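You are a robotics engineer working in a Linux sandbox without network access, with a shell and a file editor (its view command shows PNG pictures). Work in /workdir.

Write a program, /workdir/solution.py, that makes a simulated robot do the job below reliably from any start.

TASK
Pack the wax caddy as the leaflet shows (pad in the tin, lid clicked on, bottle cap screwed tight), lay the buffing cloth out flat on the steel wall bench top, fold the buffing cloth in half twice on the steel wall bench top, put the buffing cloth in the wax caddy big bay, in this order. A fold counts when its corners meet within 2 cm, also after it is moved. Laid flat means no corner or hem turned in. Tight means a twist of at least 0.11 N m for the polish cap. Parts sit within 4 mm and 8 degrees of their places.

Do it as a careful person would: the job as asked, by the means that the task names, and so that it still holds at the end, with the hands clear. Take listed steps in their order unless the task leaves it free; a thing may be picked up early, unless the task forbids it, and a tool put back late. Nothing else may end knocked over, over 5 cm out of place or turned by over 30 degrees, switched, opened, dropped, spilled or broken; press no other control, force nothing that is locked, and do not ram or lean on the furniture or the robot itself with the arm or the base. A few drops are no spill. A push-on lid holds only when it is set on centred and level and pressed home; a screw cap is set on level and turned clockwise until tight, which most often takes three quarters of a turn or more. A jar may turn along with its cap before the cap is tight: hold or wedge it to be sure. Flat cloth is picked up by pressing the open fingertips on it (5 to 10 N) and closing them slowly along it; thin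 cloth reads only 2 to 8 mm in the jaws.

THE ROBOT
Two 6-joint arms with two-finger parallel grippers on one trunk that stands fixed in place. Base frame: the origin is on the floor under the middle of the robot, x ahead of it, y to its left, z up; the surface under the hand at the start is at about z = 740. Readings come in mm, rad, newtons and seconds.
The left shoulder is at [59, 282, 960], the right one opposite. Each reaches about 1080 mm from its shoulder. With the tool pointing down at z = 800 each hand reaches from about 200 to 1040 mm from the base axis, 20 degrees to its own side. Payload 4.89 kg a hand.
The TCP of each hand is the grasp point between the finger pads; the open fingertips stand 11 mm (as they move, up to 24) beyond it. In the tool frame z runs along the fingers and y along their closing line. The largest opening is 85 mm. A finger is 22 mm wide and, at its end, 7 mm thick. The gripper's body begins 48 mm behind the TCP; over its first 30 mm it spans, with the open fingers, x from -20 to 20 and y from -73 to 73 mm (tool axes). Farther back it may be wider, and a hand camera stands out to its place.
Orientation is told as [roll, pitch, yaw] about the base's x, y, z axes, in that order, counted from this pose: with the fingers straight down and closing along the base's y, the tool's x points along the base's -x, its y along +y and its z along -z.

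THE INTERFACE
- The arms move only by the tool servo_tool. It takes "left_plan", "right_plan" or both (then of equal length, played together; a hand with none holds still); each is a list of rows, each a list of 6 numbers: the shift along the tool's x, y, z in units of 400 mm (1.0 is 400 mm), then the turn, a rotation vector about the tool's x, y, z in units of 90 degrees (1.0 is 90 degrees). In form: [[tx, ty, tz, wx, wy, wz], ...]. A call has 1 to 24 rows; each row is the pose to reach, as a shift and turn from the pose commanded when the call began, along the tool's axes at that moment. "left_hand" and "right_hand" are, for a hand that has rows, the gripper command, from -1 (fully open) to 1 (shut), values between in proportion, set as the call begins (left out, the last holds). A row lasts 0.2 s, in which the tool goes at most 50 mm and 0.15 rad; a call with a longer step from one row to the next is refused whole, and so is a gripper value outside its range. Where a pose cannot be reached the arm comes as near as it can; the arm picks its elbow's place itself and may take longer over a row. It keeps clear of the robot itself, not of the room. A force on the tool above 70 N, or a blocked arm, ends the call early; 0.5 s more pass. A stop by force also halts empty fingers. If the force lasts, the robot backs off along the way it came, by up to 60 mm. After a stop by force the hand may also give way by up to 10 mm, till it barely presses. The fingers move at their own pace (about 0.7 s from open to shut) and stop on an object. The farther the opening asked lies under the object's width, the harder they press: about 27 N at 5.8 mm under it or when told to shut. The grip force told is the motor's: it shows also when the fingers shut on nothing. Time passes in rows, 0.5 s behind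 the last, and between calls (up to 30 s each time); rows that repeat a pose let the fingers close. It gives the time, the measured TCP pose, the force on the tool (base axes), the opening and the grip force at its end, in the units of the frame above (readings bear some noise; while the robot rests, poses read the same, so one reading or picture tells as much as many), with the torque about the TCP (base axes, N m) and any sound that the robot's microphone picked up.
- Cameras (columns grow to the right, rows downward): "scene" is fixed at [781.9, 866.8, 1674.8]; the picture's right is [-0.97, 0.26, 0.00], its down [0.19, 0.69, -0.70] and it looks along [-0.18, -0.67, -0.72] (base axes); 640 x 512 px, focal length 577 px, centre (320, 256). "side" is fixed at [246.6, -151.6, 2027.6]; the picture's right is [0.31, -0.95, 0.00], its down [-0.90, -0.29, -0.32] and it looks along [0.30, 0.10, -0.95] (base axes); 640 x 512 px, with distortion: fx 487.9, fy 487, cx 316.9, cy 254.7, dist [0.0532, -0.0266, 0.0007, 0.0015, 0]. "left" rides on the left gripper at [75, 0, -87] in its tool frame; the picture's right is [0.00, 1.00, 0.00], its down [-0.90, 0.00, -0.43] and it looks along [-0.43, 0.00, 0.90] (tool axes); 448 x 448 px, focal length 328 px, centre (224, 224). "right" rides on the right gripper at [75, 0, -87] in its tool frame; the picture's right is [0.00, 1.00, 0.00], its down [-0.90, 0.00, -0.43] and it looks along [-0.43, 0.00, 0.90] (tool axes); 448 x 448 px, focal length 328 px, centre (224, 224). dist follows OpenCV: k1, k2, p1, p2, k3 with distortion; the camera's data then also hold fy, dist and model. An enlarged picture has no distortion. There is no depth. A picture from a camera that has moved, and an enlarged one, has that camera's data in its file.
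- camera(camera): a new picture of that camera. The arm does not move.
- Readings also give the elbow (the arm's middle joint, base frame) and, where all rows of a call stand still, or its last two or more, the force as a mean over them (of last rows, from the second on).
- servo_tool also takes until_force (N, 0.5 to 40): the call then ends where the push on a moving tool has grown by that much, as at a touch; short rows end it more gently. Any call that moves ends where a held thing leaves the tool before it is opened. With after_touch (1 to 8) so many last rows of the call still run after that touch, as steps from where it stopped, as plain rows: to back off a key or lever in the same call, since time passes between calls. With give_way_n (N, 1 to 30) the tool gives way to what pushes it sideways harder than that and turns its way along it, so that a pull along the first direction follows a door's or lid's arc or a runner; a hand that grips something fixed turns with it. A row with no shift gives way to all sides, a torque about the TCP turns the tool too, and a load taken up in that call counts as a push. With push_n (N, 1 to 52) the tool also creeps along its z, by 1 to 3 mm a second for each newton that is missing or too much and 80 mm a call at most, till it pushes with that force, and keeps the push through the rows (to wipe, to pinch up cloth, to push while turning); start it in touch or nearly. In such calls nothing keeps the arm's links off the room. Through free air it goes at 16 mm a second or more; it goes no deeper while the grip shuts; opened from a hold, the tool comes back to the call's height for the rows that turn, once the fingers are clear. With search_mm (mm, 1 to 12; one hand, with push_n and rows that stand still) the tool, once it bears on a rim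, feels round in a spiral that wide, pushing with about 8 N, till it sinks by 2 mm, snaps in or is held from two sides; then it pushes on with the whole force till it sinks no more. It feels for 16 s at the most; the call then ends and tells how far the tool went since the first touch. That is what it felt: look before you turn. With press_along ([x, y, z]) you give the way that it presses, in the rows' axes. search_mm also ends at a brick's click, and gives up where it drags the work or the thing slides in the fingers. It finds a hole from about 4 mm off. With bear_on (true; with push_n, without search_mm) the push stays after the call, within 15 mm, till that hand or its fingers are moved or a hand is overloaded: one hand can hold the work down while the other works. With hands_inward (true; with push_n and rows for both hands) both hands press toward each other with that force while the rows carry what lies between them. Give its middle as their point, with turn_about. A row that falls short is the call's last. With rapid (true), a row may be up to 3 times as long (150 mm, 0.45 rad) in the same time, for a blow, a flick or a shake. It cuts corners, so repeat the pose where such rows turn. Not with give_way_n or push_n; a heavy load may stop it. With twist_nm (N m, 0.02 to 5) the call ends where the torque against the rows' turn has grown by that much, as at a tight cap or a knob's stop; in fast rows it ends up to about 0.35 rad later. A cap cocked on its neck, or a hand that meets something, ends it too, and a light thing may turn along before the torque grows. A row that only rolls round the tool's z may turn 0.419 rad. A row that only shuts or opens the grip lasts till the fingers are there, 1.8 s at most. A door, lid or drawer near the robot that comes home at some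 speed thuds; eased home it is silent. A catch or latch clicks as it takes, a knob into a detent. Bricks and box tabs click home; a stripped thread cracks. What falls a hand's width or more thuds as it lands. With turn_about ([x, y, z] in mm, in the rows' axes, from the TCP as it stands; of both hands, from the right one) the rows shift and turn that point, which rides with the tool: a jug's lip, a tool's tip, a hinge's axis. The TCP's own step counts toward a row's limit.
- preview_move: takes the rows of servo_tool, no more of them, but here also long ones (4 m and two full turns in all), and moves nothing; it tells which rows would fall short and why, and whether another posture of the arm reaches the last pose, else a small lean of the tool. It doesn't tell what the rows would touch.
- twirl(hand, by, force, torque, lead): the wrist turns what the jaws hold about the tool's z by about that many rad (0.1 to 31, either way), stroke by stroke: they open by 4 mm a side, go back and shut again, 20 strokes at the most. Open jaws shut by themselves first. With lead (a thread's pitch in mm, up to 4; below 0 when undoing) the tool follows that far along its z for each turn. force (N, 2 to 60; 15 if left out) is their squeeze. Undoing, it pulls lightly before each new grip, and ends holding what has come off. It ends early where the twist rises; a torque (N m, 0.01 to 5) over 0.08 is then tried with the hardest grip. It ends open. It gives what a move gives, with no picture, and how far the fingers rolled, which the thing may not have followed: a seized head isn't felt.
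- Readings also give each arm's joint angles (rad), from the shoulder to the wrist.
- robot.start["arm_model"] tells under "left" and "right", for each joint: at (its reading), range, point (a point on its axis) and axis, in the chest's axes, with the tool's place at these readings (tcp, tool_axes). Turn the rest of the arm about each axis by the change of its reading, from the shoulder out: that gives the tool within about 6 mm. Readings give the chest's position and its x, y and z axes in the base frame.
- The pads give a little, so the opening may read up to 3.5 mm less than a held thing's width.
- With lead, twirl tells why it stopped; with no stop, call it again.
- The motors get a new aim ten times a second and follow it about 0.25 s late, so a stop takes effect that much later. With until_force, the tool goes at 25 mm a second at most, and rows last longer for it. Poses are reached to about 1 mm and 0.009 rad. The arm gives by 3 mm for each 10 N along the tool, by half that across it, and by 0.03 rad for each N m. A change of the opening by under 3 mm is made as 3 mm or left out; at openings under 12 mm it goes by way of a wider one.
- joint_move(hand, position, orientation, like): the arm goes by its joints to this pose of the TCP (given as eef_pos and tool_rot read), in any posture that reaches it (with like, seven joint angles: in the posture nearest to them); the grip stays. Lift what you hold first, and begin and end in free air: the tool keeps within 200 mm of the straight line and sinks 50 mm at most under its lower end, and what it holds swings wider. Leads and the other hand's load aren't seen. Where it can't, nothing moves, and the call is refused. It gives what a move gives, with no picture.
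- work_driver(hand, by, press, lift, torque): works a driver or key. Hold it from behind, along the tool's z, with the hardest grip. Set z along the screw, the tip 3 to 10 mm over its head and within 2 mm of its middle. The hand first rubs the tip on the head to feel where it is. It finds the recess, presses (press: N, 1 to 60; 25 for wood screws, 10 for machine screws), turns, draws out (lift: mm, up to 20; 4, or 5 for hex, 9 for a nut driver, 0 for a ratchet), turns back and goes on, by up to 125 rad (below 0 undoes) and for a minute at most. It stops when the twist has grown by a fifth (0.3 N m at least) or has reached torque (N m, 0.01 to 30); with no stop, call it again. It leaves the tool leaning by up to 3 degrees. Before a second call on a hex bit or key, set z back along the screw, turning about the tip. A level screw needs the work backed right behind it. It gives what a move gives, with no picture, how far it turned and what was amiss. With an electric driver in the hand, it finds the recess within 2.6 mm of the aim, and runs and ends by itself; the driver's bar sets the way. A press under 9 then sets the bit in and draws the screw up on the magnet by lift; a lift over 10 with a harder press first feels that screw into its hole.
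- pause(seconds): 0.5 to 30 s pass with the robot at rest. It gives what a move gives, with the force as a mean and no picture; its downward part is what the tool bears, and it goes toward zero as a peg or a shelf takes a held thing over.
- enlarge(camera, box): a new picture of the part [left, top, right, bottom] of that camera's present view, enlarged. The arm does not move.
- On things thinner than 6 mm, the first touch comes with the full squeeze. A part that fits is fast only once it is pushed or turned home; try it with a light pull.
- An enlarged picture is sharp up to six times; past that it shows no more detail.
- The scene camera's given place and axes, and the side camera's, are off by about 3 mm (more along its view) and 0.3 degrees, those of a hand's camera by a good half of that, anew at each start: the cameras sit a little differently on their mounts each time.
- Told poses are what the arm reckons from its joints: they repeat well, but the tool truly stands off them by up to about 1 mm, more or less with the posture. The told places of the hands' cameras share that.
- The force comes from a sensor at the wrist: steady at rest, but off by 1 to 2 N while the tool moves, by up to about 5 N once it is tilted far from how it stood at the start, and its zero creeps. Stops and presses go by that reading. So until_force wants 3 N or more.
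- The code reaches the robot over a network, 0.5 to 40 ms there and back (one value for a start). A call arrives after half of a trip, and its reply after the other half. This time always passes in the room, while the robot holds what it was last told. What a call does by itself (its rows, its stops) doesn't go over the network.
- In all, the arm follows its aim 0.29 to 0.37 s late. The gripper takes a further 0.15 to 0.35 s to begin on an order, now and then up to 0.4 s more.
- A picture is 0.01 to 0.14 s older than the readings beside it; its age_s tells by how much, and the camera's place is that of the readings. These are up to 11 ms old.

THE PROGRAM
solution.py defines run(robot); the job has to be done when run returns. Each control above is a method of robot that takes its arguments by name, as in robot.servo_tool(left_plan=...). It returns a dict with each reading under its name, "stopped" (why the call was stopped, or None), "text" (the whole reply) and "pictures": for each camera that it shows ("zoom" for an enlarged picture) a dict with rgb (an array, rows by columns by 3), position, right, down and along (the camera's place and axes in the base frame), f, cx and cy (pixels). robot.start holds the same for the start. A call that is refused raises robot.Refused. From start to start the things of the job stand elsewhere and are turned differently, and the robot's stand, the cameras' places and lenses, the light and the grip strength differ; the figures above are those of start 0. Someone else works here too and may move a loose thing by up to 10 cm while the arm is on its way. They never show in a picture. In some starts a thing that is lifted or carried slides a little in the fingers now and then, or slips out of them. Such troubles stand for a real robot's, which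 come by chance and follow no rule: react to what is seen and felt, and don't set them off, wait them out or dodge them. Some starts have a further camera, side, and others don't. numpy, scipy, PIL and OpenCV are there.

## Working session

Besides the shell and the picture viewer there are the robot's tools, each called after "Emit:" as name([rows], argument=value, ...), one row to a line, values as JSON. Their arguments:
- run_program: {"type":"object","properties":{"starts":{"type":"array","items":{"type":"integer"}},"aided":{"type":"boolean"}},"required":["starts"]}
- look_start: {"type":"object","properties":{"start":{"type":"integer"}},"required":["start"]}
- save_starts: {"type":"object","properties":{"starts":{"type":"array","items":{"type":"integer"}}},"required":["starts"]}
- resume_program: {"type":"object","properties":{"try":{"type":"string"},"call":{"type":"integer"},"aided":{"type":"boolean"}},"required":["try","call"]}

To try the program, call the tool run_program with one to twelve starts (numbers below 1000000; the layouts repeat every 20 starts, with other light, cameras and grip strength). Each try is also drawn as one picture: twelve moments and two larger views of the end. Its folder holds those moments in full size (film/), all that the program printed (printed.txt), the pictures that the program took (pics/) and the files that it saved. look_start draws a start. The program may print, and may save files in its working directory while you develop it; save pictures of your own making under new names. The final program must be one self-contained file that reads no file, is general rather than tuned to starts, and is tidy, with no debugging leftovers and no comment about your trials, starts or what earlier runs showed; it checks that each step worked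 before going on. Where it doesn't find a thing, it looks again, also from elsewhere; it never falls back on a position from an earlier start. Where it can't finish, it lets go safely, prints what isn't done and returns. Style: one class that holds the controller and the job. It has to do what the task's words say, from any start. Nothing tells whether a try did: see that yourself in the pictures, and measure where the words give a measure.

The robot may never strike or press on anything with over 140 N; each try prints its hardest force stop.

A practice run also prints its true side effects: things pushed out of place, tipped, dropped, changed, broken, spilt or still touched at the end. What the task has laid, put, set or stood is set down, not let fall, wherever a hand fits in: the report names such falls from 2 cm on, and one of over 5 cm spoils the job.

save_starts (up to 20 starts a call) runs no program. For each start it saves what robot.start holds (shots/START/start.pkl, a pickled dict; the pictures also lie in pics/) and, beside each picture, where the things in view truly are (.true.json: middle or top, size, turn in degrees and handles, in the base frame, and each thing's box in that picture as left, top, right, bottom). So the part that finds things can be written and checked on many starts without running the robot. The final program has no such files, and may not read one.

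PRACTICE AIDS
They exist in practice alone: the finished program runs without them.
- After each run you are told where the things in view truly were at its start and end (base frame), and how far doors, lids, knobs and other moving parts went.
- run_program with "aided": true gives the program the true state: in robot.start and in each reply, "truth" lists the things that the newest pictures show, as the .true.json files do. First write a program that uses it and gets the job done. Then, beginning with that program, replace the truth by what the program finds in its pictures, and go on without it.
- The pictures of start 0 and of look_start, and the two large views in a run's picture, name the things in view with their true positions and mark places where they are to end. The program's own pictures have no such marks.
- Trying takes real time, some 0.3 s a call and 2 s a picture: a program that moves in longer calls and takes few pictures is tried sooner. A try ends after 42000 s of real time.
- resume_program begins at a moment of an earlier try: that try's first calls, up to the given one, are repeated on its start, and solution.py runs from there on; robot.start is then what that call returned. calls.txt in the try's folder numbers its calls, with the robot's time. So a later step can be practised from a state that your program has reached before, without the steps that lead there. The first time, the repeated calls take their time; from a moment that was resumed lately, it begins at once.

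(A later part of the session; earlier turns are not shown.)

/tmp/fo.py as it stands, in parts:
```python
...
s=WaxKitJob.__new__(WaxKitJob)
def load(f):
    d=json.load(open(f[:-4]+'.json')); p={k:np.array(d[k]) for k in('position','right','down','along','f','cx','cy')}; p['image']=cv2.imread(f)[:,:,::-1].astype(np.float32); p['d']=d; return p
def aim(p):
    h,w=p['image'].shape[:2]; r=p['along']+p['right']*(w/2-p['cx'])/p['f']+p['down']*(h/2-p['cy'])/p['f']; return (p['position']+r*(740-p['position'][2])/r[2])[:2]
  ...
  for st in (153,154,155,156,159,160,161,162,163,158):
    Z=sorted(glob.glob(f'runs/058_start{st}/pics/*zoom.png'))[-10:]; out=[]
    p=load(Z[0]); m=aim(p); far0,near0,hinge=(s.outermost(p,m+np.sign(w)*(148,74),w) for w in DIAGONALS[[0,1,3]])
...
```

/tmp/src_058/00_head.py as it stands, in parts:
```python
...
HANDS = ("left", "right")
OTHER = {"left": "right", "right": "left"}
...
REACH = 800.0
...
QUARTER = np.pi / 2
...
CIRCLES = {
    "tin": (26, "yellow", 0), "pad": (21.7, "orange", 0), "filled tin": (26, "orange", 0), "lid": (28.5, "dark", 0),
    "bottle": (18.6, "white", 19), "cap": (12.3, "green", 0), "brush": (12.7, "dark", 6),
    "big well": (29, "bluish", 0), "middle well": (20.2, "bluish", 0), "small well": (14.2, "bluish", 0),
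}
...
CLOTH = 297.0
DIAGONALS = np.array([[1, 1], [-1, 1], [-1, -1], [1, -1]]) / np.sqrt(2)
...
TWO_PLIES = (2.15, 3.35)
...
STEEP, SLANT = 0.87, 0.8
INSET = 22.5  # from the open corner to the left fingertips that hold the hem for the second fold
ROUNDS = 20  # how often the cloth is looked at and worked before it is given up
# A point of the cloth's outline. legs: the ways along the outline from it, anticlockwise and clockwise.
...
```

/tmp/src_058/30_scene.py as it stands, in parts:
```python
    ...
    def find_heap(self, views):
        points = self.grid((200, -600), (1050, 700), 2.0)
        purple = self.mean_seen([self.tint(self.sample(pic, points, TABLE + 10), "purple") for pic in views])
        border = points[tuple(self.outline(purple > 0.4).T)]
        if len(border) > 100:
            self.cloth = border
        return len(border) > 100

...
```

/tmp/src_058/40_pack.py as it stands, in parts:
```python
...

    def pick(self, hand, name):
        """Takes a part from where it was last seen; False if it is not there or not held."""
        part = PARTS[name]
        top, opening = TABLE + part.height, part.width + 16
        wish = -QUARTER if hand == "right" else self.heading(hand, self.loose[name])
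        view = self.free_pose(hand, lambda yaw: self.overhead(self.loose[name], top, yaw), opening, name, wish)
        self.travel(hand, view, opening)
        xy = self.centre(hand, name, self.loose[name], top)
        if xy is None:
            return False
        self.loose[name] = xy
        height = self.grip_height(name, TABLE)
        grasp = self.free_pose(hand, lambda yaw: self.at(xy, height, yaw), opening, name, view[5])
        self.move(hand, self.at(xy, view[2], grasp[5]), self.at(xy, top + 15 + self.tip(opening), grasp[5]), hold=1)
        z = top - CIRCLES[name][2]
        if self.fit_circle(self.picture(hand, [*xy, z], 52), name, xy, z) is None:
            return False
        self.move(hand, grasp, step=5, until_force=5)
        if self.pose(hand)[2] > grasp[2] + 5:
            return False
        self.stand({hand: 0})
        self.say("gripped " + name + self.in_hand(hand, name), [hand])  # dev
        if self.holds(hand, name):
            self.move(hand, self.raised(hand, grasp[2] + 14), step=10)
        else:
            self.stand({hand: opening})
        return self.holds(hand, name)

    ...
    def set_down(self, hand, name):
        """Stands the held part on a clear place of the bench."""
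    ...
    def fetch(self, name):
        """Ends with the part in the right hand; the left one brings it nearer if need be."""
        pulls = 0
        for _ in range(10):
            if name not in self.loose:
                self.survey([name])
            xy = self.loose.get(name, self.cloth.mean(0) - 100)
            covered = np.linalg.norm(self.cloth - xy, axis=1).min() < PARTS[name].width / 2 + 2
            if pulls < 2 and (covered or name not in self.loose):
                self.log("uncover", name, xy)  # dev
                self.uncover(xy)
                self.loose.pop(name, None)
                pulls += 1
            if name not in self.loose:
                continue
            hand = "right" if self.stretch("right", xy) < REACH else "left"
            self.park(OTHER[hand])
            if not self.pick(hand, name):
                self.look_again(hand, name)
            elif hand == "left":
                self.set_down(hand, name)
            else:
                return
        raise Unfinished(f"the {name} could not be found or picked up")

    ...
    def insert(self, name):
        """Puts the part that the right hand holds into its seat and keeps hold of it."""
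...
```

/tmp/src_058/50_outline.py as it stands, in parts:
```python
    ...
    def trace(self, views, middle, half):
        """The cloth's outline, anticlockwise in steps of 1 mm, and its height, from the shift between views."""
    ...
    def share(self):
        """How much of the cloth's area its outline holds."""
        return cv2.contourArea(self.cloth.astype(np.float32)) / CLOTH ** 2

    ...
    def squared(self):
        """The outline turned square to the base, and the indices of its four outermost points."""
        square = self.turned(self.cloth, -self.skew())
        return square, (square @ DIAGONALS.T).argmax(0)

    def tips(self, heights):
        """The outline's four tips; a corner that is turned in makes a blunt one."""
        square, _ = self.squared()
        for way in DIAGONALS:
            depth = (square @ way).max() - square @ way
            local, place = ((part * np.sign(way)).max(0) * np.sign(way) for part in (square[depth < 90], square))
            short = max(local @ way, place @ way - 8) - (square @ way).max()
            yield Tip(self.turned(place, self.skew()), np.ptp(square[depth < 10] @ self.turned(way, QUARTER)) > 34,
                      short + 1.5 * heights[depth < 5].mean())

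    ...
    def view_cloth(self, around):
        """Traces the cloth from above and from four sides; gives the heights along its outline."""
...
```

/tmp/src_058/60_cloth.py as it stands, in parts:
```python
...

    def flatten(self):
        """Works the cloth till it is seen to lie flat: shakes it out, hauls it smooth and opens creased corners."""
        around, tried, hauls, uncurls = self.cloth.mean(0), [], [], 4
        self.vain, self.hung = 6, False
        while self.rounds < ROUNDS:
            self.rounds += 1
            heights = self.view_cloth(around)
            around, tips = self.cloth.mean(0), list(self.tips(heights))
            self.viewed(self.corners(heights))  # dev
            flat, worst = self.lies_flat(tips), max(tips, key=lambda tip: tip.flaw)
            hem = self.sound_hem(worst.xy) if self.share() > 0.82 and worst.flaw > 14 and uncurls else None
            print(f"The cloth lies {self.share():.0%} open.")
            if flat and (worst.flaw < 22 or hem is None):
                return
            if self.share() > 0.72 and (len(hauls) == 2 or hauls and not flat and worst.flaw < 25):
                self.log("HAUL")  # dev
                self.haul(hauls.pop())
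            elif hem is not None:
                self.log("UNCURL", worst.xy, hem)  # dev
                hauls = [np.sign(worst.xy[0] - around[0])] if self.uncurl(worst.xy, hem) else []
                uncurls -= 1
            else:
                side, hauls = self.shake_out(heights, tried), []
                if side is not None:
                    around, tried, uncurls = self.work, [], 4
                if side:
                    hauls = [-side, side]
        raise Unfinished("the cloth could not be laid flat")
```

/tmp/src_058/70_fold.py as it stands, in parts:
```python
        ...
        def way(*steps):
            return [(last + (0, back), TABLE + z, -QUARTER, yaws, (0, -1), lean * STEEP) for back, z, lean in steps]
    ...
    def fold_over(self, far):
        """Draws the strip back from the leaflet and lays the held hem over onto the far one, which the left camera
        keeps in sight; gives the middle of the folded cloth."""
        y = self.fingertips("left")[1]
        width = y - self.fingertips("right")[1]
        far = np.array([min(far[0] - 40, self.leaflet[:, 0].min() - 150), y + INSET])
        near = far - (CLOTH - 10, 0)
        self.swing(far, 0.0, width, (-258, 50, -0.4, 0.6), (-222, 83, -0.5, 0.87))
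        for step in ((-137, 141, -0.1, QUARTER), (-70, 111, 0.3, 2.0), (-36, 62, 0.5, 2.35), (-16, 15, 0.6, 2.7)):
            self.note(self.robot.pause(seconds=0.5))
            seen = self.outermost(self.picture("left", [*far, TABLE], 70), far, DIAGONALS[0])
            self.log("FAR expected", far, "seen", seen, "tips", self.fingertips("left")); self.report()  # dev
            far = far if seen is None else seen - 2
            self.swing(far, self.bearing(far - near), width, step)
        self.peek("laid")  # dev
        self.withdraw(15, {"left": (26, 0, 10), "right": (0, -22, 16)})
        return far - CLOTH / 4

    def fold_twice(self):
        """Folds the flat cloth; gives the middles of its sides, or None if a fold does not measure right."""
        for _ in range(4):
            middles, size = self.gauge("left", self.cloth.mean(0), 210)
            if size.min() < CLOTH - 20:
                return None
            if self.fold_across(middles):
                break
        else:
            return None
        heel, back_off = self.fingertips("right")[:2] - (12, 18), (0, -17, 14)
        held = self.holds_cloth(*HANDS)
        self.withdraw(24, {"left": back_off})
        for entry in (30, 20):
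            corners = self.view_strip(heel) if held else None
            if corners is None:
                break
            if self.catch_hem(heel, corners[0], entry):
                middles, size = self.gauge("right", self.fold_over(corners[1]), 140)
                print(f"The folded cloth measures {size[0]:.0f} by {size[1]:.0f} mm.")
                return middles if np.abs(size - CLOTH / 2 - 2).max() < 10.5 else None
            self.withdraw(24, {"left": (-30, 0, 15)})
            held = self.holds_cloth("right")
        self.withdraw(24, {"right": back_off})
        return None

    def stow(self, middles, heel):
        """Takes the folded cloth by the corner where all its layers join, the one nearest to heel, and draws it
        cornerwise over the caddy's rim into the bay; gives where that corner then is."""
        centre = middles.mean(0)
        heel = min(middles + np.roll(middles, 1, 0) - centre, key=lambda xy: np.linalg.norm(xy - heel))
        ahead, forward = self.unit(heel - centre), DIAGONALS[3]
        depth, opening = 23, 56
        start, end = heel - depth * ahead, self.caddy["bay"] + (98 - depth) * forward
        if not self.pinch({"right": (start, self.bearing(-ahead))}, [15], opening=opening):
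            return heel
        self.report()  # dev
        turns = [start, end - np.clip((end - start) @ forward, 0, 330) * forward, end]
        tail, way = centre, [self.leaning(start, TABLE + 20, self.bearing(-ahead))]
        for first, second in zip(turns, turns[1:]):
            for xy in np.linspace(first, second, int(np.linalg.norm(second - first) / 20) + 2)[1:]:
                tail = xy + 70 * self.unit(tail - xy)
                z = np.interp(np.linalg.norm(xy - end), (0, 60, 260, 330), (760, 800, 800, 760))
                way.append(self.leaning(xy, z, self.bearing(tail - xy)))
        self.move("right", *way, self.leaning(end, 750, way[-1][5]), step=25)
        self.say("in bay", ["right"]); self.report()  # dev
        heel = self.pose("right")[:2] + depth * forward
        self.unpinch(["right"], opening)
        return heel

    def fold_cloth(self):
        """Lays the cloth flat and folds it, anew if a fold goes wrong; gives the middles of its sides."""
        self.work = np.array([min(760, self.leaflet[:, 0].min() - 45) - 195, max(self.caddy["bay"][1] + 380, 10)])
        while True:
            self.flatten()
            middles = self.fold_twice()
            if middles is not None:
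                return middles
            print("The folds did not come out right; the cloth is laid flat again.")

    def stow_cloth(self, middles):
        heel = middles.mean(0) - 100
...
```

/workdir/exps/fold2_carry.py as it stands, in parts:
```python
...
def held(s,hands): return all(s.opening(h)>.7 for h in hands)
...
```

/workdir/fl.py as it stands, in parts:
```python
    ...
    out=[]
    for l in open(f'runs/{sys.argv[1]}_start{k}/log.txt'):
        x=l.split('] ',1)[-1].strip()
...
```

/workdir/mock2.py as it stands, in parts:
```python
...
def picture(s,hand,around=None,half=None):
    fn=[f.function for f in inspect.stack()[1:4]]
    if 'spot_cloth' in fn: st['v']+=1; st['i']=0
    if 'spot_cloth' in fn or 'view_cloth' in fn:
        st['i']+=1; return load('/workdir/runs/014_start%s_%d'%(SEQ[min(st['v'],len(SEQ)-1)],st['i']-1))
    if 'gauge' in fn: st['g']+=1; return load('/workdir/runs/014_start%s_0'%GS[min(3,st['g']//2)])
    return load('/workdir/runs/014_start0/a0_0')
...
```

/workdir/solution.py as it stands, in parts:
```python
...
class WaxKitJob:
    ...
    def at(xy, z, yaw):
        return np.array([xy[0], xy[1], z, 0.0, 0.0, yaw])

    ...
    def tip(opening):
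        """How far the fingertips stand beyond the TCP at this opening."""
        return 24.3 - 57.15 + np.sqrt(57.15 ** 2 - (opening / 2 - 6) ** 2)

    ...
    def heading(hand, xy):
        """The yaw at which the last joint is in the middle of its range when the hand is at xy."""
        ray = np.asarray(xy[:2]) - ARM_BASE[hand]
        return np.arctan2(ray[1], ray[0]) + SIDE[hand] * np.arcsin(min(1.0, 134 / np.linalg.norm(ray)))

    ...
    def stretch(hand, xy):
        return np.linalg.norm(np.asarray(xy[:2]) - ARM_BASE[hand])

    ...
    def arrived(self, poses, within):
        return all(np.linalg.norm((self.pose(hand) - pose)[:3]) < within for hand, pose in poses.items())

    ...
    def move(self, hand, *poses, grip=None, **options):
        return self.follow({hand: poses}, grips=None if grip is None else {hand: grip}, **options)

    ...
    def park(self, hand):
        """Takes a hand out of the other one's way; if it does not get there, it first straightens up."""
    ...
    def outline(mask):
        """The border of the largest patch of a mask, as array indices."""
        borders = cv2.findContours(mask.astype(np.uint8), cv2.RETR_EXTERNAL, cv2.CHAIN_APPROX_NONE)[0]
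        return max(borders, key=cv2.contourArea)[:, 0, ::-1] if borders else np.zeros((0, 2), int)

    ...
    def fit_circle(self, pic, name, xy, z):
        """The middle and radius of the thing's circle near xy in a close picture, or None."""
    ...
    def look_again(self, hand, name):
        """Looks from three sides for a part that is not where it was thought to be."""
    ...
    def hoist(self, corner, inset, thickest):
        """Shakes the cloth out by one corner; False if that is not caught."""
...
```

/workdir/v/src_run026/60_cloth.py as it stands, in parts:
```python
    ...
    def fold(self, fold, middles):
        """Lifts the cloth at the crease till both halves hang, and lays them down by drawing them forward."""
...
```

```bash
cd /workdir; cat > /tmp/fo6.py <<'E'
import sys; sys.path.insert(0,'/tmp')
from fo import *
def notch(f):
    p=load(f); s.find_heap([p]); s.cloth=s.trace([p],aim(p),140)[0]; sq,t=s.squared()
    return np.array([np.linalg.norm(np.subtract(*sq[(sq@(w*[[4,1],[1,4]]).T).argmax(0)])) for w in DIAGONALS]),np.ptp(sq,axis=0)
for d in sorted(glob.glob('runs/05[0-8]*')):
    Z=sorted(glob.glob(d+'/pics/*zoom.png'),key=lambda f:int(f.split('/')[-1].split('_')[0]))
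    if len(Z)<10: continue
    try: G=re.findall(r'GAUGE p\d+ size \[.*?\] spread (\d+)',open(d+'/log.txt').read())[-2:]
    except: G=None
    if not G and not (d[5:8]=='058' and 'is done' in open(d+'/printed.txt').read()): continue
    try: N=[notch(f) for f in (Z[-5],Z[-4],Z[-2],Z[-1])]
    except Exception as e: print(d,e); continue
    print(d[5:],'bench',N[0][0],N[1][0],(N[0][1]+N[1][1])/2,'bay',N[2][0],N[3][0],G)
E
python3 /tmp/fo6.py; grep -l "did not come out" runs/*/printed.txt runs/*/log.txt 2>/dev/null | tail -20
```

```text
050_start76 bench [6.1 8.1 4.2 4.1] [15.8  8.8  5.2  2.1] [150.1 151.6] bay [ 4.2  2.1 11.2  3.2] [ 3.2  3.2 10.1  4.2] ['16', '20']
051_start88 bench [ 3.2  7.2 25.7  3.2] [ 3.2  9.1 25.8  3.2] [153.6 156.9] bay [ 3.1 14.7  8.2  3.2] [ 3.2 13.3 12.   3.2] ['15', '10']
051_start89 bench [ 3.2  6.1  4.2 39.2] [ 2.2  6.1  2.2 40.3] [156.5 170.8] bay [23.   3.2  4.2  5.2] [23.1  3.2  4.2  4.2] ['26', '13']
051_start90 bench [  4.1   6.1 108.2  49.4] [ 2.1  7.1  8.2 49.9] [154.4 174.3] bay [48.7  4.1 14.   8.7] [48.5  3.2 12.1  4.2] ['31', '38']
051_start93 bench [ 3.1  4.1  3.2 43.4] [ 3.1  6.1  4.2 43.5] [150.7 171.4] bay [22.8  3.2  8.6  6. ] [22.2  4.1 18.2  5. ] ['32', '23']
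051_start94 bench [29.9  8.4  5.2 37.9] [29.8  9.5  5.1 37.4] [154.  164.7] bay [40.2 33.4  3.1  8. ] [41.2 32.5  3.2  5.2] ['28', '31']
051_start97 bench [18.5  8.2  6.9 27.8] [17.3  8.2  7.  27.8] [155.2 168.3] bay [18.6 18.8  6.7  6.1] [17.1 16.5  4.4  4.2] ['26', '21']
051_start98 bench [ 3.2  9.  36.5 27.8] [ 3.2  8.1 36.5 26.8] [154.7 166. ] bay [ 4.2  3.2 22.   9.2] [ 5.2  3.2 25.  20.7] ['26', '30']
051_start99 bench [ 3.1 20.3 12.7 21.9] [ 4.1 19.  12.9 20. ] [155.4 170.7] bay [ 2.1 20.  10.1 30.4] [ 3.2 19.9 10.1 32.4] ['29', '30']
056_start100 bench [13.1  9.2  3.2  2.2] [13.5  8.2  4.1  3.2] [154.2 152.1] bay [ 7.9 10.1  9.2  7.2] [9.9 9.2 8.1 6.1] ['13', '9']
056_start101 bench [9.2 4.2 4.2 3.2] [9.2 6.1 8.  3.1] [150.8 152.9] bay [5.2 6.3 7.1 6.1] [5.3 7.2 6.2 4.2] ['11', '13']
056_start102 bench [16.6  6.3  3.  10.6] [16.5  8.2  4.2  9. ] [153.8 156.4] bay [ 5.2  7.3  7.3 10.1] [ 6.1  9.1 10.1  8.1] ['15', '17']
056_start103 bench [18.4  8.2  4.1  3.2] [16.5 10.   4.2  2.1] [153.2 153.4] bay [7.9 9.9 9.  7.4] [ 7.9 10.9  6.1 13. ] ['15', '17']
056_start104 bench [14.7  8.3  4.1  3.1] [15.8  7.2  3.1  3.2] [150.8 154.6] bay [ 3.2 13.   8.9  5.2] [ 4.2 10.8  7.1  5.2] ['13', '10']
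056_start105 bench [16.7  5.5  4.3  4.1] [16.7  4.2  2.2  3.1] [153.1 154.6] bay [ 3.2 13.7  8.2  9. ] [ 2.1 14.   5.2  8.1] ['15', '15']
056_start107 bench [17.1  6.2  3.1  7.2] [17.1  6.1  3.1  6.3] [154.7 154.7] bay [10.  14.9  7.9 10. ] [10.  12.8 11.   8. ] ['15', '13']
056_start110 bench [23.  12.   4.2 11.4] [22.3 12.5  7.  11. ] [157.1 158.9] bay [12.7 20.9  5.2  3.2] [13.2 20.7  8.8  4.2] ['20', '20']
056_start111 bench [18.7 10.9  5.2  5.3] [18.5  9.7  5.2  6.2] [152.6 154. ] bay [ 6.1 10.8  9.   4.3] [ 5.2 10.  11.7  4.3] ['25', '16']
058_start153 bench [7.  7.2 5.2 6.1] [7.1 7.2 5.1 6.2] [149.9 152.5] bay [11.2  4.2  9.9  9. ] [11.5  2.1  9.9  7.9] None
058_start154 bench [9.2 5.2 4.1 3.1] [9.  5.2 4.2 4.2] [152.1 152. ] bay [14.  12.   8.   5.1] [10.1 11.9  6.1  5.1] None
058_start155 bench [8.2 5.2 4.2 2.2] [6.2 6.1 5.2 4.1] [150.7 152.7] bay [5.2 3.2 7.2 4.3] [3.2 4.2 6.1 7.1] None
058_start156 bench [16.2  9.8  5.1  2.1] [17.2 10.   3.2  2.1] [151.5 153.7] bay [ 6.2  4.2  9.1 11. ] [ 5.2  4.1 10.9 12.9] None
058_start158 bench [26.9  3.2  5.1  3.1] [26.6  4.1  6.1  3.1] [156.3 154.4] bay [ 4.2 29.4  7.7  4.2] [ 4.2 28.4  4.2  4.2] None
058_start159 bench [12.2  3.1  5.2  3.2] [13.7  5.1  5.1  4.1] [152.9 153.9] bay [10.9 11.6  9.1 20.1] [ 9.9 11.4  9.1 17.2] None
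058_start160 bench [19.  11.   3.2  2.2] [17.2 12.9  3.2  2.2] [154.4 152.5] bay [ 3.2 15.2  8.   4.2] [ 3.2 14.1  9.1  4.2] None
058_start161 bench [11.4  7.1  5.2  8.2] [11.6  5.2  6.1  8. ] [153.2 155.4] bay [15.1 15.2  3.3 11. ] [17.2 14.2  7.1  8.1] None
058_start162 bench [23.7 10.8  4.1 14.6] [25.2 11.2  2.1 14.4] [156.6 155.1] bay [10.6 21.2 10.   7.9] [11.5 20.3 11.1  5.2] None
058_start163 bench [26.2  6.2  5.2  3.2] [26.3  8.   6.1  3.2] [155.4 155. ] bay [ 3.3 23.4  8.2  6.2] [ 2.2 24.1  6.1  5.2] None
```

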